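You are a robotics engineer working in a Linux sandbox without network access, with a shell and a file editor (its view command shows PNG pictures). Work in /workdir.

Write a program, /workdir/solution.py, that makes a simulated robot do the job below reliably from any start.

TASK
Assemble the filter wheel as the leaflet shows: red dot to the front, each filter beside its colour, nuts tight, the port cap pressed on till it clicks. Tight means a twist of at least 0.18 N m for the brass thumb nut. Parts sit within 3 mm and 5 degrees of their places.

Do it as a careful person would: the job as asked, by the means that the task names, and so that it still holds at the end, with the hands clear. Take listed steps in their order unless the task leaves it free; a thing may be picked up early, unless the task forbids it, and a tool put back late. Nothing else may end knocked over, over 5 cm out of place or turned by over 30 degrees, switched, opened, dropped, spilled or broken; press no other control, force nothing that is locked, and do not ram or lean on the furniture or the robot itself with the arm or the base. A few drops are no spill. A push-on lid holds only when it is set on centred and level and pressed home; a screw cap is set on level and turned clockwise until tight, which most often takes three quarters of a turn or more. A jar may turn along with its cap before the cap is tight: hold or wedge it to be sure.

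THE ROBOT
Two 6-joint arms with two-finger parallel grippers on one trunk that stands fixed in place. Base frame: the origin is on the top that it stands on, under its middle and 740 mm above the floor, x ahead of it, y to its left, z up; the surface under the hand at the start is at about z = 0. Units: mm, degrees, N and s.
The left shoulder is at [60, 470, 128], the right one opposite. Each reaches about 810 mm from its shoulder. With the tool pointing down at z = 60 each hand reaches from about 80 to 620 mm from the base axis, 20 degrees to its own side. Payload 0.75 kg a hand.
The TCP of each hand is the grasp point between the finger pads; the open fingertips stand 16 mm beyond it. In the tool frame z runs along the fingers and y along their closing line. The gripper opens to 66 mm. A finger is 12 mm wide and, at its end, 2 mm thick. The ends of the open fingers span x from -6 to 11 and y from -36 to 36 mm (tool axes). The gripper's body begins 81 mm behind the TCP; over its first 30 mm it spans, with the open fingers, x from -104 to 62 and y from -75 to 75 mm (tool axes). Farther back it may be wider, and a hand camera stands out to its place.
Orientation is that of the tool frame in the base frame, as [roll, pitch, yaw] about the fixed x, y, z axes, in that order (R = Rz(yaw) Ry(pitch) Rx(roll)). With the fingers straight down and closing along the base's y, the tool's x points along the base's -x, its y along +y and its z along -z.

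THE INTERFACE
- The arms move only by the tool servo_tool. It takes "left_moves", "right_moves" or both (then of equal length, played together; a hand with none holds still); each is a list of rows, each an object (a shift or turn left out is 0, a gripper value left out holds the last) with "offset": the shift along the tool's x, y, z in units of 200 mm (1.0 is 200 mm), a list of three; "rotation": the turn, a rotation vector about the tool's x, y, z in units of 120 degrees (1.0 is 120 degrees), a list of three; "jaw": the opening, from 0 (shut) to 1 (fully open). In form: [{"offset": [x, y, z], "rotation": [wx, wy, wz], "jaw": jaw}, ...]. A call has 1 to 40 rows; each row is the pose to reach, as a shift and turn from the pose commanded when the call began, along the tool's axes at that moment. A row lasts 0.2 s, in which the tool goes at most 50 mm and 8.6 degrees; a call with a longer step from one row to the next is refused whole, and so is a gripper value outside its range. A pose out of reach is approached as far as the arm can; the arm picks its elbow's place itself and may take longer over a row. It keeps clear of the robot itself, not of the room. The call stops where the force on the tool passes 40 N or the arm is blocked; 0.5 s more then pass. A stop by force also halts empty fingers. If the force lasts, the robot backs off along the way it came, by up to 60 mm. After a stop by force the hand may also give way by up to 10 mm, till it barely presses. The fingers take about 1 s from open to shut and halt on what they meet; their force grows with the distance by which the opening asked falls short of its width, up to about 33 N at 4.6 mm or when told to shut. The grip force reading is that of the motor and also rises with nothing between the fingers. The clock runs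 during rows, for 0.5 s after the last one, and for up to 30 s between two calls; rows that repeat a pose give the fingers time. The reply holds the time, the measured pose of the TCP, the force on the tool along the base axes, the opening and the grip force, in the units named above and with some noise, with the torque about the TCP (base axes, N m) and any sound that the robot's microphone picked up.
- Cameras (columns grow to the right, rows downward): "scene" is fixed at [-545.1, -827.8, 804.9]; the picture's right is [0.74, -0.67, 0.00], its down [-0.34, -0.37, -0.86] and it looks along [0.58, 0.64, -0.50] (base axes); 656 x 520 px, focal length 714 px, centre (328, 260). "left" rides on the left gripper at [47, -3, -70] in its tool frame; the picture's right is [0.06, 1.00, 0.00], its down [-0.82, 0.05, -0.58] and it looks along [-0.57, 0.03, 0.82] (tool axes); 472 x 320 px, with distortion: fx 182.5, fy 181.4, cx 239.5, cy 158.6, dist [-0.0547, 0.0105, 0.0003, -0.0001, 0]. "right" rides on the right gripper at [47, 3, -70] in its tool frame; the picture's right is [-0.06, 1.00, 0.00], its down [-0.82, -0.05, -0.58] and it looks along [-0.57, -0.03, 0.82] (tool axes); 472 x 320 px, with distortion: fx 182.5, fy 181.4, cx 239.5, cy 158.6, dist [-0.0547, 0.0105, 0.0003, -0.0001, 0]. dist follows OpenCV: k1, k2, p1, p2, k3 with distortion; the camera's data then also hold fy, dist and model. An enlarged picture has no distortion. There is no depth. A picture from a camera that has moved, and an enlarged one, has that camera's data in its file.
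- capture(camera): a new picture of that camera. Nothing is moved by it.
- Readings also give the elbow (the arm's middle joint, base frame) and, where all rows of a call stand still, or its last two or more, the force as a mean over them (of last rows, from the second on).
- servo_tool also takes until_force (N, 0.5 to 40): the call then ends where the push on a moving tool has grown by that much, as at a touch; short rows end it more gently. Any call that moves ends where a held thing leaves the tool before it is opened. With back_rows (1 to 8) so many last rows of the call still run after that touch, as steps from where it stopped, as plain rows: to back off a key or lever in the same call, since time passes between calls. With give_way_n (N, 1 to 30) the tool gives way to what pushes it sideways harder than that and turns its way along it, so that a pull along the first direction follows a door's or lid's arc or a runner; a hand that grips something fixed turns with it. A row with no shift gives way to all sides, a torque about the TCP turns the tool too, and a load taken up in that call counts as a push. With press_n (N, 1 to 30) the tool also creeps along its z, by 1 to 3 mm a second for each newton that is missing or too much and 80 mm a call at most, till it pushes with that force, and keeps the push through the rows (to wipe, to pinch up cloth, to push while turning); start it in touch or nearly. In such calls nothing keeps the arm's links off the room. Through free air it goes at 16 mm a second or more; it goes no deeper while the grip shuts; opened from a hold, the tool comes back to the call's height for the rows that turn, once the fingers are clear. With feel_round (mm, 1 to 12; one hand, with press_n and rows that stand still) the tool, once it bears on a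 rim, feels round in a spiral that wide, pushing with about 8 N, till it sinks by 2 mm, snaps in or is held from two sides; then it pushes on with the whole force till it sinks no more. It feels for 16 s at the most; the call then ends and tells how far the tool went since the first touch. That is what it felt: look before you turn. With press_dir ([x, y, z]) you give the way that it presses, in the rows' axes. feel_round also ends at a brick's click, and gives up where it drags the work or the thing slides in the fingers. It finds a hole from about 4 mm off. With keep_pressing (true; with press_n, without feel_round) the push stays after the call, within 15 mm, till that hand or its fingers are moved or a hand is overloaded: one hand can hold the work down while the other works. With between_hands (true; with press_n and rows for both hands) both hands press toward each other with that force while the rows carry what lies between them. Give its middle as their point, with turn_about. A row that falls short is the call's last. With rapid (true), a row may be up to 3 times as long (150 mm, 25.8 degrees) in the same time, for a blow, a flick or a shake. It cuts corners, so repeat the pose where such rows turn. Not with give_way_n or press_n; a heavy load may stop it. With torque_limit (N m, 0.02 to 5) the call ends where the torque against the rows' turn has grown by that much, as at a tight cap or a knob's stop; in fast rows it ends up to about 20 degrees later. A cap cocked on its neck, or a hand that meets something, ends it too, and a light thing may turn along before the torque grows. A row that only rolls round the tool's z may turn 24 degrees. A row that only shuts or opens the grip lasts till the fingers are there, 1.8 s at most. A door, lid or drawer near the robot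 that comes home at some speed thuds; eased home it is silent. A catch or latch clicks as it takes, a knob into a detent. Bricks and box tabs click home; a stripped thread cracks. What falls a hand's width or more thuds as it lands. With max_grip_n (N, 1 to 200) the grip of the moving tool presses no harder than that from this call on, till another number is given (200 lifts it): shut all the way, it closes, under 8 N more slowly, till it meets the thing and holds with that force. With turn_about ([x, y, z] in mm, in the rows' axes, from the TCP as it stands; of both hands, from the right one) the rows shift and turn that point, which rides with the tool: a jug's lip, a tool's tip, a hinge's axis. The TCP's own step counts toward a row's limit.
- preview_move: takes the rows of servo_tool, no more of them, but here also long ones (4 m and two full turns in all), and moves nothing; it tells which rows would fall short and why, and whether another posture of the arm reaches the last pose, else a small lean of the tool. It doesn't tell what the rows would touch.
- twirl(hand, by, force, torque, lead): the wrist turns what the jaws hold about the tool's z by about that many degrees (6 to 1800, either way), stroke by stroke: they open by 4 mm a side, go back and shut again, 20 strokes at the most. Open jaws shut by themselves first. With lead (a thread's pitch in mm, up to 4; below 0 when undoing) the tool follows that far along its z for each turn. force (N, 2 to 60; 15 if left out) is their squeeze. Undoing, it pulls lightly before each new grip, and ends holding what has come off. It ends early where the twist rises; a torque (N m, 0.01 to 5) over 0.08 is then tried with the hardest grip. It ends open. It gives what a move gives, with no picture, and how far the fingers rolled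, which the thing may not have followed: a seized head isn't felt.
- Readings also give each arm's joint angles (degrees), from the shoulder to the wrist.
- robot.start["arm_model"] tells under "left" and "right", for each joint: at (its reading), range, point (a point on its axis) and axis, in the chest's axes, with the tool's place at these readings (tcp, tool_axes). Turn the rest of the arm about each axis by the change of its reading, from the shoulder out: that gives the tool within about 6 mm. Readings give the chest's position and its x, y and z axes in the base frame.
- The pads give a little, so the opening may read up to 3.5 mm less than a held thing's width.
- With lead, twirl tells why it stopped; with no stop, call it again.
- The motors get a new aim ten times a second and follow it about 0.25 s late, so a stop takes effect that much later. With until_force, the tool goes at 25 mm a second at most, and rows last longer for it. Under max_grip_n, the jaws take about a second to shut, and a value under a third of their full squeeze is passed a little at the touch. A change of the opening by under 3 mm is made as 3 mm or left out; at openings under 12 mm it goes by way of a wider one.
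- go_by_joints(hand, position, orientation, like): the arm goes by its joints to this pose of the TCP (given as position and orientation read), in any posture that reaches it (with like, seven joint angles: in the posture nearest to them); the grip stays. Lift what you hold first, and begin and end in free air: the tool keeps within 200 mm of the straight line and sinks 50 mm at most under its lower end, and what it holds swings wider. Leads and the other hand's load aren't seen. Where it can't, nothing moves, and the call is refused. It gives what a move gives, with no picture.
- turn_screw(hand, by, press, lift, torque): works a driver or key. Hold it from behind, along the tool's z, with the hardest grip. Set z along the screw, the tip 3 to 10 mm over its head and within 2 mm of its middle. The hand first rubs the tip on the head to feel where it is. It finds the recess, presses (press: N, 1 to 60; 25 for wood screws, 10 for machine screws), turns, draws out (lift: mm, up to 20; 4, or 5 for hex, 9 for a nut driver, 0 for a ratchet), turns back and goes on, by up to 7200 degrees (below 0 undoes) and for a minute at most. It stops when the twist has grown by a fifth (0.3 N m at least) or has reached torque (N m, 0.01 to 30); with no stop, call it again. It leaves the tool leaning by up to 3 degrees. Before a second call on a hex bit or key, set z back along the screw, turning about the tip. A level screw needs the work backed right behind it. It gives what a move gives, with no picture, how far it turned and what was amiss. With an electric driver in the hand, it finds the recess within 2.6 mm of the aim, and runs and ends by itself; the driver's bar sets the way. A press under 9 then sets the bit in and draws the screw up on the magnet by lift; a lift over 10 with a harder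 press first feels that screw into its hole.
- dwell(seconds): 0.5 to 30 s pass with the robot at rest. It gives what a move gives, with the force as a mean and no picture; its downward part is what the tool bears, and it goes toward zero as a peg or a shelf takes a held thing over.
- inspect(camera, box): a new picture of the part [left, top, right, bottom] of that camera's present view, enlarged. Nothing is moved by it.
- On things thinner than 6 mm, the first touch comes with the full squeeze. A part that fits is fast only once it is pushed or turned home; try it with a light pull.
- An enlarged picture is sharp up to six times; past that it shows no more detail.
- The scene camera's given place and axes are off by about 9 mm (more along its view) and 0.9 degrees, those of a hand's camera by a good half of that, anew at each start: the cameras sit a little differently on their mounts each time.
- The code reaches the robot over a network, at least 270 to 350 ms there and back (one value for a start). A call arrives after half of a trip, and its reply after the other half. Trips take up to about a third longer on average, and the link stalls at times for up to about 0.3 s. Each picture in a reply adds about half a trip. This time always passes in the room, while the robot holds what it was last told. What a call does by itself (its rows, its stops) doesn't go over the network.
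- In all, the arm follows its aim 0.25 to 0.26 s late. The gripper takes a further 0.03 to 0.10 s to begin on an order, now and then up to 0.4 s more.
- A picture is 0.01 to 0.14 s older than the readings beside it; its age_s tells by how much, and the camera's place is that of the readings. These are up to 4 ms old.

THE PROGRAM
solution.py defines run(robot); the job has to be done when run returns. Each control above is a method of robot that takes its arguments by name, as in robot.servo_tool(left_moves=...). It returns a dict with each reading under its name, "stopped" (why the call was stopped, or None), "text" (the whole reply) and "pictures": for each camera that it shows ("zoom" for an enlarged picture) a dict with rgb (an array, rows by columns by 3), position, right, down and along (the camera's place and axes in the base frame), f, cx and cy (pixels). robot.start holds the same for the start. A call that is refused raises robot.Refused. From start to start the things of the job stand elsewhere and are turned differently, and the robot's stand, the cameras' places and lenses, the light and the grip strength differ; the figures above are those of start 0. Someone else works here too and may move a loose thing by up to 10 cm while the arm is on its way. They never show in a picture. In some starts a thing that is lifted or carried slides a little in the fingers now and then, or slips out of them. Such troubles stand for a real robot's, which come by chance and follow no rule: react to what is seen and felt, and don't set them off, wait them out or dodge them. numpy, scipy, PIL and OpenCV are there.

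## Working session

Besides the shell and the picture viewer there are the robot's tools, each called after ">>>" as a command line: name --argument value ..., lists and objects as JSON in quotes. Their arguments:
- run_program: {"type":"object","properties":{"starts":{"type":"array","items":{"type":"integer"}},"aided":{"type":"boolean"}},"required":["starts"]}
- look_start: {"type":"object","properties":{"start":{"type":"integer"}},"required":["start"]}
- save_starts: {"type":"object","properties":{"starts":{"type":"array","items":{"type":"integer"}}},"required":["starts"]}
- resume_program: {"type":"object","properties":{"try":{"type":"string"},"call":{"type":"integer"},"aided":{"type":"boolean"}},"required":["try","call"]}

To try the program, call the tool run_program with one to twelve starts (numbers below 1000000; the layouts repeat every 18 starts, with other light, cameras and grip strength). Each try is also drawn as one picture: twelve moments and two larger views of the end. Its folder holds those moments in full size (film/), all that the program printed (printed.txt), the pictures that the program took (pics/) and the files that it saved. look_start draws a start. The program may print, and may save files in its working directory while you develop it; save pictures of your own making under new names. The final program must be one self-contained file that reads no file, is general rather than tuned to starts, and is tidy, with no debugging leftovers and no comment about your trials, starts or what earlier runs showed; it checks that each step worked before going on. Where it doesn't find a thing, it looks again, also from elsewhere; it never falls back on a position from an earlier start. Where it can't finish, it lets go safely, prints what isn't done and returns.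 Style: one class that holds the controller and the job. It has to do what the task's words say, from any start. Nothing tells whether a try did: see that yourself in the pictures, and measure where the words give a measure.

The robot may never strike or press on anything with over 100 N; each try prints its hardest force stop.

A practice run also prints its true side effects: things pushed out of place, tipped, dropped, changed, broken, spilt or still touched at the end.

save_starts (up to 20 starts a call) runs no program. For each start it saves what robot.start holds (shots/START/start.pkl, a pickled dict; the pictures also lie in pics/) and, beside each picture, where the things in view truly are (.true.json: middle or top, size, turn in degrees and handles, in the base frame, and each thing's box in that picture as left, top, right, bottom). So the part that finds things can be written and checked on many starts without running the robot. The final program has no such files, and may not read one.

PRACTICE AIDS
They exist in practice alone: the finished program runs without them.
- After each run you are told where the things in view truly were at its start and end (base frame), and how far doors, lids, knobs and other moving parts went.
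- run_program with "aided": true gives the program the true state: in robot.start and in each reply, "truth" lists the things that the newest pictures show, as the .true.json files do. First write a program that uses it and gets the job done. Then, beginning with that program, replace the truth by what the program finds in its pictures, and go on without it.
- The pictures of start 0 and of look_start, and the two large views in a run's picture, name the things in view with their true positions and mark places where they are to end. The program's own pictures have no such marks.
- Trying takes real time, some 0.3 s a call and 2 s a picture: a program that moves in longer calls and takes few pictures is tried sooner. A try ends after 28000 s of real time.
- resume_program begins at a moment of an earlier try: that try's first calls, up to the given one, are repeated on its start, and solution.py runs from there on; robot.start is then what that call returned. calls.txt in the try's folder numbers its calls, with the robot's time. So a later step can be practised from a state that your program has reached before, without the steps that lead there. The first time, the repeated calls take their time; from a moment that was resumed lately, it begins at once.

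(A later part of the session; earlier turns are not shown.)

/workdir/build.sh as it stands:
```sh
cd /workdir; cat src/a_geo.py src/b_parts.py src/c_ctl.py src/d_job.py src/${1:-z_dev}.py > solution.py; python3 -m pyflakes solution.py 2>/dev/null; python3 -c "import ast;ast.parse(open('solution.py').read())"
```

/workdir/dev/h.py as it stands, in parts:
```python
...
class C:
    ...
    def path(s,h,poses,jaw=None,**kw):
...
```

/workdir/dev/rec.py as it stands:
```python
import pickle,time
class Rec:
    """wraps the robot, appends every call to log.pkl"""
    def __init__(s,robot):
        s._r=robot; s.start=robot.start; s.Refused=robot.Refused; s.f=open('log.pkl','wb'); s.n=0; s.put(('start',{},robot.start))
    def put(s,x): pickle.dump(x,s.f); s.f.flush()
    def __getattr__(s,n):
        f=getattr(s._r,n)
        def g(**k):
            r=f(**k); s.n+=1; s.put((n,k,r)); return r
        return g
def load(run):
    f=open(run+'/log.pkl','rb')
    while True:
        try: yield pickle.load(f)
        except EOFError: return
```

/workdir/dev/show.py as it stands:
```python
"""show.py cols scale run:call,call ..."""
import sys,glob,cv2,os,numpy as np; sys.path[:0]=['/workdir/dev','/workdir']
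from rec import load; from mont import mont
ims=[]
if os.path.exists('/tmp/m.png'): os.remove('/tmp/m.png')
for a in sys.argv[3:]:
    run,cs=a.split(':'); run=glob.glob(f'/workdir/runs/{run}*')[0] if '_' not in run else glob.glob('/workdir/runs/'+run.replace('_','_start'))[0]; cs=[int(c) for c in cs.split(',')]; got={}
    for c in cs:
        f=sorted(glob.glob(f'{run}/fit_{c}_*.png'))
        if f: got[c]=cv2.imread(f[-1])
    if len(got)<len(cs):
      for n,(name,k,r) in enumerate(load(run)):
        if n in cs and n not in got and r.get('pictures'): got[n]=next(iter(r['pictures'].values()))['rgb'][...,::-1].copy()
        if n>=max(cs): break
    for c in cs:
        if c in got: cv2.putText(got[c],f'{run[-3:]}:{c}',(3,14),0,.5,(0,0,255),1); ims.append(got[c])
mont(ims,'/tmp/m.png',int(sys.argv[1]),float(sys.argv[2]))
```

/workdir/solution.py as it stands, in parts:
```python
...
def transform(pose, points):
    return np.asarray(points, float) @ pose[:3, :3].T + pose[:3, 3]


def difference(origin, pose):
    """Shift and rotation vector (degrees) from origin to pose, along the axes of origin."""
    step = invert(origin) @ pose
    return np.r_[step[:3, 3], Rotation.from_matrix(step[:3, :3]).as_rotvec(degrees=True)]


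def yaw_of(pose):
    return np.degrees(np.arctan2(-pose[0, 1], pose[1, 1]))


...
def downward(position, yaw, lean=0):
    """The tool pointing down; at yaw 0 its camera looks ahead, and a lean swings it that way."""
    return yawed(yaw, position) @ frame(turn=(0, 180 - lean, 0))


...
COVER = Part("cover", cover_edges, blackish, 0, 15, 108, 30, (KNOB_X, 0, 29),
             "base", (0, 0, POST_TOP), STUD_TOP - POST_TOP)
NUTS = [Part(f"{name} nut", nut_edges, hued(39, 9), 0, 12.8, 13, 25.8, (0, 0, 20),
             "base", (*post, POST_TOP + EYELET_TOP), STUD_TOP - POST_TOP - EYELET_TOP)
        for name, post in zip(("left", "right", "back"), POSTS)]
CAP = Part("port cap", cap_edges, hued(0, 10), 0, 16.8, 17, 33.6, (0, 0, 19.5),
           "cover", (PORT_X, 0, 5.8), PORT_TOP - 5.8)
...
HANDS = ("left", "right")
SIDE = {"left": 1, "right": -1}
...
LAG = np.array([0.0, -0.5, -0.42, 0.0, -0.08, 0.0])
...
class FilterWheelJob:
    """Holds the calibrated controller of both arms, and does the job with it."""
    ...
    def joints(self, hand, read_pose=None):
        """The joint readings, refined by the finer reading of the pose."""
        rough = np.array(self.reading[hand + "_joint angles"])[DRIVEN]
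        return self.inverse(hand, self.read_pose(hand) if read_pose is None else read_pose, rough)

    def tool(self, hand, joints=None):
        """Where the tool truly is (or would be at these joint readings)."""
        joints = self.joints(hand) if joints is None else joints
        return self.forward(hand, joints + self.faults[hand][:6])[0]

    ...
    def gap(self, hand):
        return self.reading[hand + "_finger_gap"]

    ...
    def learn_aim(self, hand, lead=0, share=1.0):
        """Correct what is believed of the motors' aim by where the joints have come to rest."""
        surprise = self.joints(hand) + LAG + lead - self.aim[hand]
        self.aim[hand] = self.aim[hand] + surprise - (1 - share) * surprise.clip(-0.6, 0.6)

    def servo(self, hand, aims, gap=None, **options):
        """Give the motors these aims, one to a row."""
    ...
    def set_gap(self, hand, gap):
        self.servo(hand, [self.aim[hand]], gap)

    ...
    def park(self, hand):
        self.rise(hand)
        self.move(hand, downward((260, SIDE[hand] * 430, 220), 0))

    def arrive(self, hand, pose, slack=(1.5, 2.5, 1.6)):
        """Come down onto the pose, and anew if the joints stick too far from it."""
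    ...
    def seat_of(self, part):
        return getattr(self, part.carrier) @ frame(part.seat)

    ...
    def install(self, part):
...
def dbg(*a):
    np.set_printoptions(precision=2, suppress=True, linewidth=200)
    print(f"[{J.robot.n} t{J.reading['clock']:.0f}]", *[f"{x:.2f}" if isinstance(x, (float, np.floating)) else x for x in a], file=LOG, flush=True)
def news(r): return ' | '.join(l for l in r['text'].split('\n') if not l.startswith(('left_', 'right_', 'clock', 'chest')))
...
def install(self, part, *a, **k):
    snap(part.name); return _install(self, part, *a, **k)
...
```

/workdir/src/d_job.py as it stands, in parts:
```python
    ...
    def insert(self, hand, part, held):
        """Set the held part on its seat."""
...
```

```bash
cd /workdir && cut -c1-330 runs/016_start114/dbg.txt | grep -v -E 'arrive|line'
```

```text
[494 t922] ==== left nut
[498 t928] examine left nut [370. 154.] 0.97 0.94 [367.9  152.96  -0.23] 0.00
[506 t941] gripped 25.00
[511 t948] held 0.89 [ 0.67 -0.66 -1.36  1.35 -0.5  -0.  ] [-0.94  0.09 22.22]
[512 t948] carrier base 0.83 [ 0.36  0.41  0.22 -0.02  0.02 -0.21]
[516 t957] entered [-0.18 -0.61  1.22  0.17  0.23 -0.07] [-1.2, 3.1, -0.2]
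[517 t959] seated [-2.28  0.04 -4.12  0.02 -0.49 -0.23] [1.2, -0.1, 11.5] left joints allow a turn about the tool's z of: [170.0, -170.0]
[522 t966] roll 49 -0.75 0.02 [-2.4, 4.9, 0.3] 24.60 [-1.55 -1.96 -3.95]  []
[523 t968] roll 99 -0.68 0.07 [-2.2, 5.3, 0.6] 24.60 [ 0.29 -1.62 -3.74]  []
[524 t970] roll 149 -0.53 0.01 [-2.2, 5.3, -0.5] 24.60 [ 0.68 -0.09 -3.57]  []
[525 t972] roll 199 -0.40 0.04 [-1.6, 4.4, -0.1] 24.60 [-0.01  1.13 -3.52]  []
[526 t974] roll 249 -0.53 -0.01 [-0.9, 0.7, 0.0] 24.60 [-1.39  1.47 -3.55]  []
[527 t976] roll 299 -0.69 0.07 [0.3, 1.2, 0.4] 24.60 [-2.06  1.03 -3.46]  []
[531 t984] roll 349 -0.61 0.05 [-0.4, -0.1, 2.0] 24.60 [-1.46 -1.7  -3.97]  []
[532 t986] roll 399 -0.73 0.07 [-4.4, 7.6, -0.1] 24.60 [-0.11 -1.49 -3.95]  []
[533 t988] roll 449 -0.50 0.06 [-3.0, 7.7, 0.8] 24.60 [ 0.18  0.22 -4.18]  []
[534 t990] roll 499 -0.35 0.04 [-0.8, 3.6, -0.3] 24.60 [-0.38  0.73 -3.91]  []
[535 t991] roll 549 -0.69 0.03 [-0.9, 2.8, 1.8] 24.60 [-1.    1.09 -3.94]  []
[536 t993] roll 599 -0.71 0.04 [-1.6, 3.2, 0.4] 25.00 [-1.81  0.71 -3.84]  []
[540 t1002] roll 648 -0.75 0.04 [-2.2, 1.7, -0.3] 24.20 [-2.09 -4.26 -5.88]  []
[541 t1003] roll 698 -0.74 0.06 [-5.5, 10.6, 3.8] 24.20 [ 1.38 -3.58 -5.46]  []
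[542 t1005] roll 748 -0.50 0.05 [-5.0, 13.7, 1.3] 24.20 [ 2.88 -0.18 -5.15]  []
[543 t1007] roll 798 -0.34 -0.01 [-1.0, 6.2, 3.1] 24.20 [ 1.57  3.33 -5.17]  []
[544 t1009] roll 847 -0.84 0.03 [-0.1, 3.7, -1.1] 24.20 [-1.27  4.4  -5.07]  []
[545 t1011] roll 898 -0.64 0.07 [-0.2, -2.2, -2.5] 24.20 [-4.48  2.73 -5.37]  []
[549 t1019] roll 947 -0.59 0.01 [-2.9, 4.5, 0.7] 24.60 [-1.38 -1.24 -5.2 ]  []
[550 t1021] roll 997 -0.46 0.08 [-2.4, 4.8, 4.9] 24.60 [-0.26 -1.03 -5.28]  []
[551 t1023] roll 1047 -0.34 0.02 [-1.0, 4.3, -0.3] 24.60 [ 0.26  0.25 -5.  ]  []
[552 t1024] roll 1097 -0.33 0.05 [-1.7, 3.3, 2.4] 24.60 [-0.35  1.07 -5.02]  []
[553 t1026] roll 1147 -0.67 0.05 [-2.9, 6.2, -1.2] 24.60 [-1.16  1.33 -5.36]  []
[554 t1028] roll 1197 -0.69 0.02 [-0.8, 2.7, -0.5] 24.60 [-1.88  0.76 -5.06]  []
[558 t1036] roll 1246 -0.68 0.07 [-2.3, 3.7, 0.3] 24.60 [-1.64 -2.59 -5.66]  []
[559 t1038] roll 1297 -0.52 0.06 [-2.9, 5.9, 2.6] 24.60 [ 0.39 -1.94 -5.33]  []
[560 t1040] roll 1347 -0.28 0.01 [-3.1, 5.4, 0.3] 24.60 [ 0.61 -0.03 -5.18]  []
[561 t1042] roll 1396 -0.67 0.03 [-2.2, 5.2, 0.8] 24.60 [ 0.01  1.24 -5.13]  []
[562 t1044] roll 1447 -0.20 0.06 [-0.6, 3.1, 1.0] 24.60 [-1.05  1.61 -4.86]  []
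[563 t1046] roll 1496 -0.93 0.03 [-1.9, 2.1, 0.8] 24.60 [-2.19  0.94 -5.06]  []
[567 t1054] roll 1545 -0.67 0.06 [-2.7, 2.6, 1.7] 24.60 [-1.37 -2.67 -5.26]  []
[568 t1056] roll 1596 -0.41 0.05 [-2.5, 4.2, 4.5] 24.60 [ 0.84 -1.94 -5.14]  []
[569 t1058] roll 1645 -0.72 0.07 [-1.4, 4.0, 0.9] 24.60 [ 0.3  -0.07 -4.8 ]  []
[570 t1060] roll 1696 -0.32 0.01 [-1.5, 3.4, 1.0] 24.60 [-0.12  1.06 -4.74]  []
[571 t1062] roll 1745 -0.76 0.09 [-0.2, 2.9, 0.8] 24.60 [-1.1   1.47 -4.87]  []
[572 t1063] roll 1795 -0.72 0.05 [-0.3, 1.3, -0.1] 24.60 [-1.78  0.81 -4.67]  []
[576 t1072] roll 1844 -0.99 0.05 [-1.3, 1.7, 0.2] 24.60 [-1.47 -1.71 -4.59]  []
[577 t1074] roll 1895 -0.36 0.01 [-2.4, 6.4, 0.0] 24.60 [-0.08 -1.38 -4.67]  []
[578 t1076] roll 1945 -0.66 0.02 [-3.5, 6.6, 0.8] 24.60 [ 0.53  0.16 -4.69]  []
[579 t1077] roll 1995 -0.43 -0.02 [-2.1, 5.8, 1.1] 24.60 [ 0.06  1.16 -4.73]  []
[580 t1079] roll 2045 -0.74 0.05 [0.1, 1.9, 0.7] 24.60 [-1.27  1.62 -4.76]  []
[581 t1081] roll 2095 -0.77 0.03 [-0.8, 1.4, -0.2] 24.60 [-2.09  1.   -4.67]  []
[585 t1089] roll 2144 -0.69 0.05 [-2.0, 2.9, 2.5] 24.60 [-1.64 -2.81 -5.44]  []
[586 t1091] roll 2193 -1.11 0.05 [-6.6, 13.1, 5.9] 18.30 [ 4.87 -8.59 -4.27]  []
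[587 t1093] roll 2224 0.00 -0.05 [-1.1, 0.3, -0.3] 0.00 [ -0.76 -14.71  -6.33] stopped in row 4 (left hand): the held thing left the tool; the commanded pose is now the measured one []
[588 t1094] creep 18.87 -0.06 0.01 0.00 []
[589 t1095] creep 17.36 -0.05 0.03 0.00 []
[590 t1096] creep 16.04 -0.23 0.00 0.00 []
[591 t1097] creep 14.60 -0.28 0.02 0.00 []
[592 t1098] creep 13.06 -0.24 -0.02 0.00 []
[593 t1099] creep 11.79 -0.47 0.01 0.00 []
[594 t1100] creep 10.15 -0.34 0.01 0.00 []
[599 t1106] check 0.75 [ 0.61  0.47  0.2   0.84 -0.6   0.  ]
[599 t1106] ==== port cap
[603 t1112] examine port cap [452. 174.] 0.97 0.97 [452.52 171.36  -2.17] -0.00
[615 t1130] gripped 32.40
[620 t1137] held 0.88 [ 0.02 -0.38 -0.09 -0.38 -0.    0.  ] [ 3.67 -0.29 21.64]
[621 t1137] carrier cover 0.29 [-1.16 -0.16  0.7   0.06 -0.   -0.17]
[624 t1143] entered [-1.    0.33 -0.32 -0.25 -0.16  0.12] [-2.8, 5.1, -1.3]
[625 t1145] seated [-0.19  1.01  1.26 -0.34 -0.27  0.15] [-1.6, 3.5, 0.9] left joints allow a turn about the tool's z of: [180.0, -160.0]
[626 t1148] press [-4.47 -0.46 29.51  0.11 -2.34  0.02] left joints allow a turn about the tool's z of: [180.0, -160.0]
[631 t1153] check 0.18 [-0.09  0.01 -0.29 -0.51  0.72 -0.  ]
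```

```bash
cd /workdir; sh build.sh; cat >> solution.py <<'E'
def screw(self,hand,part,goal):
    def roll(by,step=20,**k):
        n=int(np.ceil(abs(by)/step)); rows=[{"rotation":[0,0,by*(i+1)/n/120]} for i in range(n)]
        self.reading=self.robot.servo_tool(**{hand+'_moves':rows},**k); self.aim[hand]=self.aim[hand]-SIDE[hand]*by*np.eye(6)[5]
        if self.reading['stopped']: self.learn_aim(hand)
    seat=self.seat_of(part)
    def tr():
        r=self.robot.capture(camera=hand); T=[t for t in r['truth'] if 'nut' in t['name'] and np.linalg.norm(np.subtract(t['centre'][:2],seat[:2,3]))<25]
        return [(t['centre'][2],t['yaw']) for t in T]
    say=lambda:[l for l in news(self.reading).split('|') if 'allow' not in l]
    self.servo(hand,[self.joints(hand)+LAG]); dbg('on',tr())
    self.set_gap(hand,part.width+9); dbg('open',tr())
    P=downward(transform(seat,(0,0,19.5)),yaw_of(goal))
    self.arrive(hand,P,(1,1,1.5))
    if part is NUTS[1]:
        for i in range(6):
            self.reading=self.robot.twirl(hand=hand,by=720,torque=0.25,lead=0.5,force=20); self.learn_aim(hand)
            dbg('twirl',difference(P,self.tool(hand))[:3],self.gap(hand),say(),tr())
            if self.reading['stopped']: break
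        return
    tot=0
    for stroke in range(14):
        self.set_gap(hand,part.width+9)
        roll(self.joints(hand)[5]*SIDE[hand]-150); self.set_gap(hand,0); T=[]
        for k in range(3):
            q=self.joints(hand)[5]; roll(100,10,torque_limit=0.25); tot+=abs(self.joints(hand)[5]-q); T.append(self.reading[hand+'_ft_torque'][2])
            if self.reading['stopped']: break
        dbg('roll',round(tot),T,self.gap(hand),difference(P,self.tool(hand))[:3],say(),tr())
        if self.reading['stopped']: break
    for k in range(6):
        roll(2); dbg('creep',round(self.joints(hand)[5],2),round(self.aim[hand][5]-self.joints(hand)[5],2),self.reading[hand+'_ft_torque'][2],self.gap(hand),say(),tr())
FilterWheelJob.screw=screw
def press(self,hand,part,goal):
    for f in (8,14,20,26,30):
        self.servo(hand,[self.aim[hand]]*8,press_n=f); self.learn_aim(hand)
        dbg('press',f,difference(goal,self.tool(hand)),self.reading[hand+'_ft_force'],self.gap(hand),news(self.reading))
        if 'click' in self.reading['text']: break
FilterWheelJob.press=press
def EXPERIMENT(J):
    J.install(COVER); J.install(NUTS[0]); J.install(NUTS[1]); J.install(CAP)
    for h in HANDS: J.park(h)
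E
```

```text
(no output)
```

>>> run_program --starts '[112,106]' --aided true

```text
start 112: the program ran to its end; ended at 279 s after 166 calls; force stops 1, the hardest at 54 N; side effects: fw cover is still touched; fw nut1 is still touched; picture: runs/017_start112/film.png
truly, at the start (base frame, mm): thrust bush middle [400.0, -164.0, 5.0], turned 132.0 degrees; pocket wheel middle [225.0, -92.0, 11.0], turned -43.0 degrees; red filter cell middle [442.0, -47.0, 8.0], turned 81.0 degrees; orange filter cell middle [339.0, -368.0, 8.0], turned 153.0 degrees; yellow filter cell middle [121.0, -221.0, 8.0], turned -130.0 degrees; green filter cell middle [355.0, -42.0, 8.0], turned 26.0 degrees; teal filter cell middle [369.0, -264.0, 8.0], turned 15.0 degrees; blue filter cell middle [201.0, -248.0, 8.0], turned -100.0 degrees; purple filter cell middle [169.0, 29.0, 8.0], turned 88.0 degrees; grey filter cell middle [371.0, 166.0, 8.0], turned 161.0 degrees; clear wheel cover middle [235.0, 269.0, 13.0], turned -93.0 degrees; brass thumb nut middle [425.0, 166.0, 7.0], turned -38.0 degrees; brass thumb nut middle [358.0, 293.0, 7.0], turned -61.0 degrees; brass thumb nut middle [454.0, 348.0, 7.0], turned -116.0 degrees; port cap middle [370.0, 360.0, 6.0], turned -59.0 degrees; filter wheel leaflet middle [599.0, 75.0, 133.0], turned -90.0 degrees
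truly, at the end (base frame, mm): thrust bush middle [400.0, -164.0, 5.0], turned 132.0 degrees; pocket wheel middle [225.0, -92.0, 11.0], turned -43.0 degrees; red filter cell middle [442.0, -47.0, 8.0], turned 81.0 degrees; orange filter cell middle [339.0, -368.0, 8.0], turned 153.0 degrees; yellow filter cell middle [121.0, -221.0, 8.0], turned -130.0 degrees; green filter cell middle [355.0, -42.0, 8.0], turned 26.0 degrees; teal filter cell middle [369.0, -264.0, 8.0], turned 15.0 degrees; blue filter cell middle [201.0, -248.0, 8.0], turned -100.0 degrees; purple filter cell middle [169.0, 29.0, 8.0], turned 88.0 degrees; grey filter cell middle [371.0, 166.0, 8.0], turned 161.0 degrees; clear wheel cover middle [308.0, 74.0, 75.0], turned -90.0 degrees; brass thumb nut middle [425.0, 166.0, 7.0], turned -38.0 degrees; brass thumb nut middle [243.0, 137.0, 79.0], turned -92.0 degrees; brass thumb nut middle [454.0, 348.0, 7.0], turned -116.0 degrees; port cap middle [370.0, 360.0, 6.0], turned -59.0 degrees; screen clip middle [225.0, 420.0, 13.0], turned -90.0 degrees
RuntimeError: the left arm was stopped: stopped in row 5 (left hand): the force on the tool passed its limit at 54 N (the readings are from after the stop); the commanded pose is now the measured one

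1 cpu 14

start 106: the program ran to its end; ended at 688 s after 315 calls; force stops 0; side effects: none; picture: runs/017_start106/film.png
truly, at the start (base frame, mm): thrust bush middle [289.0, -251.0, 5.0], turned 158.0 degrees; pocket wheel middle [261.0, -86.0, 11.0], turned 4.0 degrees; red filter cell middle [359.0, -86.0, 8.0], turned -158.0 degrees; orange filter cell middle [171.0, 41.0, 8.0], turned -101.0 degrees; yellow filter cell middle [466.0, -174.0, 8.0], turned -128.0 degrees; green filter cell middle [230.0, -203.0, 8.0], turned -97.0 degrees; teal filter cell middle [366.0, -303.0, 8.0], turned -123.0 degrees; blue filter cell middle [361.0, -143.0, 8.0], turned 94.0 degrees; purple filter cell middle [43.0, -95.0, 8.0], turned -173.0 degrees; grey filter cell middle [420.0, -117.0, 8.0], turned 116.0 degrees; clear wheel cover middle [238.0, 287.0, 13.0], turned -88.0 degrees; brass thumb nut middle [426.0, 211.0, 7.0], turned -43.0 degrees; brass thumb nut middle [359.0, 202.0, 7.0], turned -116.0 degrees; brass thumb nut middle [457.0, 358.0, 7.0], turned -18.0 degrees; port cap middle [393.0, 291.0, 6.0], turned -100.0 degrees; filter wheel leaflet middle [605.0, 103.0, 133.0], turned -90.0 degrees
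truly, at the end (base frame, mm): thrust bush middle [289.0, -251.0, 5.0], turned 158.0 degrees; pocket wheel middle [261.0, -86.0, 11.0], turned 4.0 degrees; red filter cell middle [359.0, -86.0, 8.0], turned -158.0 degrees; orange filter cell middle [171.0, 41.0, 8.0], turned -101.0 degrees; yellow filter cell middle [466.0, -174.0, 8.0], turned -128.0 degrees; green filter cell middle [230.0, -203.0, 8.0], turned -97.0 degrees; teal filter cell middle [366.0, -303.0, 8.0], turned -123.0 degrees; blue filter cell middle [361.0, -143.0, 8.0], turned 94.0 degrees; purple filter cell middle [43.0, -95.0, 8.0], turned -173.0 degrees; grey filter cell middle [420.0, -117.0, 8.0], turned 116.0 degrees; clear wheel cover middle [307.0, 75.0, 75.0], turned -90.0 degrees; brass thumb nut middle [243.0, 137.0, 73.0], turned -72.0 degrees; brass thumb nut middle [243.0, 13.0, 77.0], turned 140.0 degrees; brass thumb nut middle [457.0, 358.0, 7.0], turned -18.0 degrees; port cap middle [265.0, 74.0, 79.0], turned -114.0 degrees; beam splitter head middle [310.0, 425.0, 21.0], turned -90.0 degrees
4 cpu 17
```

```bash
cd /workdir && for r in runs/017*; do echo $r; cut -c1-230 $r/dbg.txt | grep -v -E 'arrive|line|gripped|round|no colour' | sed 's/left joints allow.*\]//'; done
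```

```text
runs/017_start106
[82 t158] ==== cover
[86 t164] examine cover [192. 282.] 0.95 0.23 [185.35 283.27  -0.81] -8.17
[96 t179] examine cover [192. 282.] 0.95 0.25 [200.57 282.67   1.  ] -179.13
[102 t188] examine cover [242. 280.] 0.93 0.94 [235.11 283.     0.33] 0.91
[110 t202] held 0.90 [ 0.51 -0.19 -0.09 -0.22 -0.1   0.02] [ 6.23 -0.28 27.56]
[111 t202] carrier base 0.58 [-0.16 -0.22 -0.11  0.01  0.01 -0.04]
[118 t223] entered [-0.36 -1.02  0.29  0.06 -0.17  0.18] [-0.6, 2.0, 1.0]
[119 t225] seated [-0.8  -0.51 -0.77  0.26 -0.47  0.04] [1.1, -0.7, 14.1] 
[124 t231] check 0.88 [ 0.37 -0.76  0.43  0.05 -0.19 -0.  ]
[124 t231] ==== left nut
[128 t236] examine left nut [424. 202.] 0.97 0.89 [424.35 203.09   0.8 ] 0.00
[137 t251] held 0.84 [ 0.23 -0.46 -1.05 -0.44  0.22  0.  ] [-0.99 -0.25 21.08]
[138 t251] carrier base 0.88 [-0.    0.15  0.19  0.03  0.02  0.02]
[144 t268] entered [-0.91  0.38  4.21 -0.32  0.35 -0.08] [-1.7, 3.3, -0.7]
[145 t270] seated [-2.75  0.23 -2.28 -0.22 -0.35 -0.01] [-1.9, 3.5, 14.3] 
[147 t271] on [(79.0, -72.0)]
[149 t274] open [(79.0, -72.0)]
[164 t300] roll 299 [0.06, 0.02, 0.07] 24.80 [0.11 0.76 1.73] [] [(78.0, -10.0)]
[171 t316] roll 599 [0.0, 0.06, 0.04] 24.50 [0.35 0.55 2.53] [] [(77.0, 51.0)]
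[178 t333] roll 898 [0.04, 0.08, 0.07] 24.50 [ 1.15 -0.05  2.75] [] [(77.0, 116.0)]
[185 t349] roll 1197 [0.04, 0.03, 0.11] 24.50 [ 1.14 -0.05  2.86] [] [(76.0, -174.0)]
[192 t365] roll 1497 [0.01, 0.06, 0.0] 24.50 [0.16 0.67 2.94] [] [(75.0, -109.0)]
[199 t381] roll 1796 [0.05, 0.09, 0.09] 24.50 [-0.23  0.55  2.84] [] [(74.0, -41.0)]
[206 t397] roll 2095 [0.03, 0.08, 0.08] 24.80 [0.91 0.16 2.65] [] [(73.0, 26.0)]
[213 t412] roll 2314 [0.17, -0.23, 0.01] 0.00 [ 8.9  17.88  2.92] [' stopped in row 3 (left hand): the held thing left the tool; the commanded pose is now the measured one'] [(73.0, -73.0)]
[215 t414] creep -70.97 -0.32 0.03 0.00 [] [(73.0, -73.0)]
[217 t416] creep -72.98 -0.30 0.03 0.00 [] [(73.0, -73.0)]
[219 t417] creep -74.58 -0.71 0.03 0.00 [] [(73.0, -73.0)]
[221 t419] creep -77.06 -0.22 0.00 0.00 [] [(73.0, -73.0)]
[223 t420] creep -78.65 -0.64 0.05 0.00 [] [(73.0, -73.0)]
[225 t422] creep -81.26 -0.03 -0.02 0.00 [] [(73.0, -73.0)]
[230 t429] check 0.76 [-0.17 -0.86 -0.22 -1.03 -0.08 -0.  ]
[230 t429] ==== right nut
[245 t452] examine right nut [358. 194.] 0.97 0.92 [356.72 196.14   0.51] 0.00
[254 t467] held 0.83 [ 0.49 -0.6  -0.87  0.45  0.09 -0.  ] [-0.01 -0.07 20.37]
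[255 t467] carrier base 0.83 [-0.46  0.06 -0.72  0.1  -0.08 -0.03]
[261 t484] entered [-0.25  0.24  1.72  0.09 -0.08 -0.08] [-0.5, 1.8, 0.7]
[262 t486] seated [-0.86  0.21 -4.76  0.1  -0.78 -0.1 ] [-0.5, 0.4, 13.3] 
[264 t487] on [(79.0, -140.0)]
[266 t489] open [(79.0, -140.0)]
[270 t560] twirl [ 0.85 -0.35  1.93] 58.70 ['fingers rolled: 590.0 ', ' strokes: 7'] [(77.0, -7.0)]
[272 t606] twirl [ 1.09 -0.13  1.64] 25.20 ['fingers rolled: 215.0 ', ' strokes: 5 ', ' stopped: the arm has no room for the strokes'] [(77.0, 140.0)]
[277 t613] check 0.78 [ 0.08  0.29  4.43  0.24 -0.1  -0.  ]
[277 t613] ==== port cap
[284 t627] examine port cap [392. 282.] 0.98 0.99 [392.87 283.46  -0.08] -0.00
[293 t642] held 1.00 [-0.43  0.12 -0.14 -0.22  0.11  0.  ] [ 3.18 -0.25 18.98]
[294 t642] carrier cover 0.76 [ 0.11  1.62  0.35 -0.04  0.03 -0.32]
[300 t659] entered [-1.21 -0.32  0.49  0.15 -0.28 -0.36] [0.1, 0.0, 1.7]
[301 t661] seated [-2.87  0.19 -5.03  0.06 -0.98 -0.49] [-0.8, 1.4, 12.0] 
[302 t664] press 8 [-2.73  0.16 -4.73  0.06 -0.98 -0.49] [-1.1, 3.1, 9.6] 32.40 
[303 t666] press 14 [-2.93  0.27 -3.84  0.06 -1.08 -0.49] [-1.1, 3.6, 15.4] 32.40 
[304 t668] press 20 [-3.85  0.39 -3.57  0.17 -1.58 -0.41] [-1.4, 2.6, 22.6] 32.40 
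[305 t671] press 26 [-6.56  0.23  4.9   0.17 -2.28 -0.45] [0.1, 2.2, 27.5] 32.00 
[306 t674] press 30 [-6.62  0.32  4.89  0.18 -2.48 -0.45] [-1.7, 4.8, 32.9] 32.00 
[311 t679] check 0.62 [ 0.65 -0.43 -0.2   1.81 -1.16 -0.  ]
runs/017_start112
[82 t157] ==== cover
[86 t162] examine cover [188. 272.] 0.96 0.30 [195.8  273.71   1.01] 176.85
[96 t178] examine cover [190. 276.] 0.96 0.33 [191.08 274.39   0.89] 179.25
[102 t186] examine cover [238. 270.] 0.95 0.91 [229.99 273.42  -0.35] -1.76
[110 t200] held 0.80 [-0.3   0.25  0.3  -0.11 -0.1  -0.07] [ 8.49  0.4  28.37]
[111 t200] carrier base 0.59 [-0.1  -0.24 -0.17 -0.02  0.05 -0.06]
[115 t210] entered [-0.07  0.71  4.99 -0.72  0.32  0.15] [-5.0, 6.6, -2.4]
[116 t212] seated [-0.81 -0.52 -0.72 -0.61  0.43  0.01] [0.5, 0.3, 10.3] 
[121 t218] check 0.87 [ 1.17 -0.35  0.84  0.01 -0.11 -0.02]
[121 t218] ==== left nut
[125 t224] examine left nut [356. 298.] 0.97 0.87 [353.97 298.66  -0.07] 0.00
[134 t239] held 0.83 [ 0.68 -0.86 -1.48  0.23  0.48  0.  ] [-0.46  0.19 21.55]
[135 t239] carrier base 0.74 [ 0.11 -0.04 -0.03  0.02  0.03 -0.12]
[139 t249] entered [ 0.24  0.14  1.23 -0.18  0.12  0.15] [-0.4, 1.6, 0.7]
[140 t250] seated [-0.98  0.22 -4.11 -0.15 -0.68  0.14] [-0.6, 2.8, 15.0] 
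[142 t252] on [(79.0, -60.0)]
[144 t253] open [(79.0, -60.0)]
[151 t264] roll 32 [-0.19] 23.40 [ 0.26 -0.01  2.11] [' stopped in row 5 (left hand): the torque grew by the amount asked; the commanded pose is now the measured one'] [(79.0, -88.0)]
[153 t265] creep 118.37 -2.10 0.13 23.40 [] [(79.0, -88.0)]
[155 t267] creep 116.98 -2.71 0.18 23.40 [] [(79.0, -89.0)]
[157 t269] creep 115.88 -3.61 0.34 23.40 [] [(79.0, -91.0)]
[159 t270] creep 113.65 -3.38 0.33 23.40 [] [(79.0, -93.0)]
[161 t272] creep 112.14 -3.87 0.38 23.40 [] [(79.0, -94.0)]
[163 t274] creep 110.62 -4.35 0.46 23.40 [] [(79.0, -96.0)]
[166 t279] Traceback (most recent call last):
    EXPERIMENT(J)
    ~~~~~~~~~~^^^
    J.install(COVER); J.install(NUTS[0]); J.install(NUTS[1]); J.install(CAP)
                      ~~~~~~~~~^^^^^^^^^
    snap(part.name); return _install(self, part, *a, **k)
                            ~~~~~~~~^^^^^^^^^^^^^^^^^^^^^
    self.let_go(hand, part)
    ~~~~~~~~~~~^^^^^^^^^^^^
    self.move(hand, self.within_reach(hand, raised(pose, 22)), 6)
    ~~~~~~~~~^^^^^^^^^^^^^^^^^^^^^^^^^^^^^^^^^^^^^^^^^^^^^^^^^^^^
    self.follow(hand, path + [end], **options)
    ~~~~~~~~~~~^^^^^^^^^^^^^^^^^^^^^^^^^^^^^^^
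    self.servo(hand, aims + aims[-1:], gap)
    ~~~~~~~~~~^^^^^^^^^^^^^^^^^^^^^^^^^^^^^
    raise RuntimeError(f"the {hand} arm was stopped: {self.reading['stopped']}")
RuntimeError: the left arm was stopped: stopped in row 5 (left hand): the force on the tool passed its limit at 54 N (the readings are from after the stop); the commanded pose is now the measured one
```

```bash
cd /workdir && python3 dev/show.py 4 0.85 017_112:135,144,151,163 017_106:206,213,294,311; python3 - <<'E'
import sys; sys.path.insert(0,'/workdir/dev')
from rec import load
for run,ns in (('112',(143,146,147,148,149,150,162,164,165,166)),('106',(207,208,209,210,211,212,301,304,305,306))):
  for n,(name,k,r) in enumerate(load('/workdir/runs/017_start'+run)):
    if n in ns:
        h='left'
        print(n,name,r[h+'_finger_gap'],r[h+'_position'],r[h+'_orientation'],r[h+'_ft_force'],r[h+'_ft_torque'],r[h+'_joint angles'],r[h+'_gripper_force'],[l[:50] for l in r['text'].split('\n') if not l.startswith(('left_', 'right_', 'clock', 'chest','left j'))])
E
```

```text
143 servo_tool 34.6 [237.6, 132.0, 92.3] [-177.7, 3.3, 121.7] [0.4, -0.7, -1.2] [0.03, 0.0, -0.04] [61.1, 7.5, 0.0, 107.4, 2.5, 61.8, 1.6] 0.1 []
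146 servo_tool 34.6 [238.0, 131.7, 86.7] [-177.3, 2.1, 121.9] [0.3, 0.2, 1.7] [0.12, 0.06, -0.02] [60.9, 8.6, 0.0, 107.0, 2.9, 62.2, 1.4] 0.1 []
147 servo_tool 34.6 [238.0, 131.7, 86.6] [-177.3, 2.1, 121.9] [-0.2, -0.3, 3.1] [0.09, 0.06, -0.01] [60.9, 8.6, 0.0, 107.0, 2.9, 62.2, 1.4] 0.1 []
148 servo_tool 34.6 [237.9, 131.4, 84.1] [178.6, -3.2, -89.8] [0.5, 0.0, 0.6] [-0.1, -0.08, 0.03] [60.8, 8.9, 0.0, 107.1, 3.2, 61.8, 149.4] 0.2 []
149 servo_tool 23.8 [237.6, 131.6, 83.6] [178.5, -3.2, -89.4] [-1.3, 1.2, 0.1] [-0.11, -0.12, -0.02] [60.8, 8.9, 0.0, 107.2, 3.2, 61.8, 149.9] 20.5 []
150 servo_tool 23.4 [237.4, 132.3, 83.9] [-179.8, -3.4, -121.0] [1.6, -0.6, -1.9] [-0.1, -0.06, -0.19] [60.8, 8.9, 0.0, 107.2, 3.2, 62.0, 118.3] 21.5 ['stopped in row 5 (left hand): the torque grew by t']
162 servo_tool 23.4 [237.5, 132.4, 83.8] [-179.3, -3.3, -128.7] [-1.9, 2.1, -1.2] [-0.12, -0.6, 0.46] [60.8, 8.9, 0.0, 107.2, 3.2, 62.0, 110.5] 21.2 []
164 servo_tool 23.4 [237.5, 132.4, 83.9] [-179.3, -3.3, -128.8] [0.0, 1.0, 1.8] [-0.04, -0.09, -0.19] [60.8, 8.9, 0.0, 107.2, 3.3, 62.0, 110.4] 20.8 []
165 servo_tool 30.4 [234.9, 134.3, 83.7] [180.0, -3.1, -127.7] [-4.4, 5.7, 9.7] [-0.01, -0.11, -0.05] [61.0, 8.8, 0.0, 107.3, 3.3, 62.7, 111.8] 0.0 []
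166 servo_tool 35.0 [233.5, 136.0, 84.5] [179.1, -2.9, -127.0] [3.3, -3.2, -7.6] [0.13, 0.21, 0.02] [60.9, 8.9, 0.0, 107.1, 3.5, 63.7, 112.3] 3.3 ['stops so far: 1, the hardest at 54 N', 'stopped in row 5 (left hand): the force on the too']
207 servo_tool 34.6 [244.8, 140.1, 80.9] [-178.3, 0.7, -32.1] [0.0, -1.0, 1.4] [-0.03, -0.02, 0.02] [61.3, 10.6, 0.0, 105.4, -1.2, 65.4, -150.3] 0.0 []
208 servo_tool 34.6 [242.3, 138.8, 80.7] [-179.9, 1.6, -92.4] [1.0, -2.3, 0.1] [-0.05, -0.01, 0.03] [61.6, 10.5, 0.0, 105.6, -0.9, 65.3, 149.6] 0.1 []
209 servo_tool 24.8 [245.1, 139.8, 80.7] [-179.7, 1.6, -91.9] [1.5, -2.2, -0.2] [-0.1, -0.12, 0.02] [61.3, 10.5, 0.0, 105.6, -1.1, 65.2, 149.8] 23.0 []
210 servo_tool 24.8 [244.9, 139.4, 80.6] [178.6, -0.1, 169.5] [0.5, -2.0, 0.1] [-0.17, -0.13, 0.17] [61.2, 10.5, 0.0, 105.6, -0.9, 65.1, 51.1] 23.2 []
211 servo_tool 7.9 [251.8, 156.0, 81.3] [-178.3, -4.0, 68.3] [-4.3, 21.8, 12.0] [0.07, 0.06, -0.23] [59.7, 10.2, 0.0, 106.0, -2.3, 67.6, -51.0] 17.3 []
212 servo_tool 0.0 [255.8, 155.7, 80.8] [-177.9, -3.1, 50.4] [-0.8, 0.6, -0.7] [-0.07, 0.0, 0.01] [59.2, 10.2, 0.0, 106.1, -2.4, 66.8, -69.3] 18.3 ['stopped in row 3 (left hand): the held thing left ']
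301 servo_tool 32.4 [268.9, 72.8, 90.4] [178.6, 0.1, 123.3] [-0.8, 1.4, 12.0] [0.29, 0.17, -0.01] [62.9, 21.3, 0.0, 87.3, -1.4, 71.5, 6.6] 22.9 []
304 servo_tool 32.4 [269.6, 72.1, 88.9] [178.7, 0.7, 123.2] [-1.4, 2.6, 22.6] [0.4, 0.11, 0.01] [62.9, 21.2, 0.0, 87.7, -1.5, 70.6, 6.5] 22.8 []
305 servo_tool 32.0 [271.0, 69.8, 80.4] [178.7, 1.4, 123.2] [0.1, 2.2, 27.5] [0.39, 0.13, 0.01] [62.8, 21.8, 0.0, 88.5, -1.5, 68.5, 6.6] 23.0 []
306 servo_tool 32.0 [271.1, 69.8, 80.4] [178.7, 1.6, 123.2] [-1.7, 4.8, 32.9] [0.4, 0.13, 0.04] [62.8, 21.7, 0.0, 88.6, -1.5, 68.3, 6.6] 23.2 []
```

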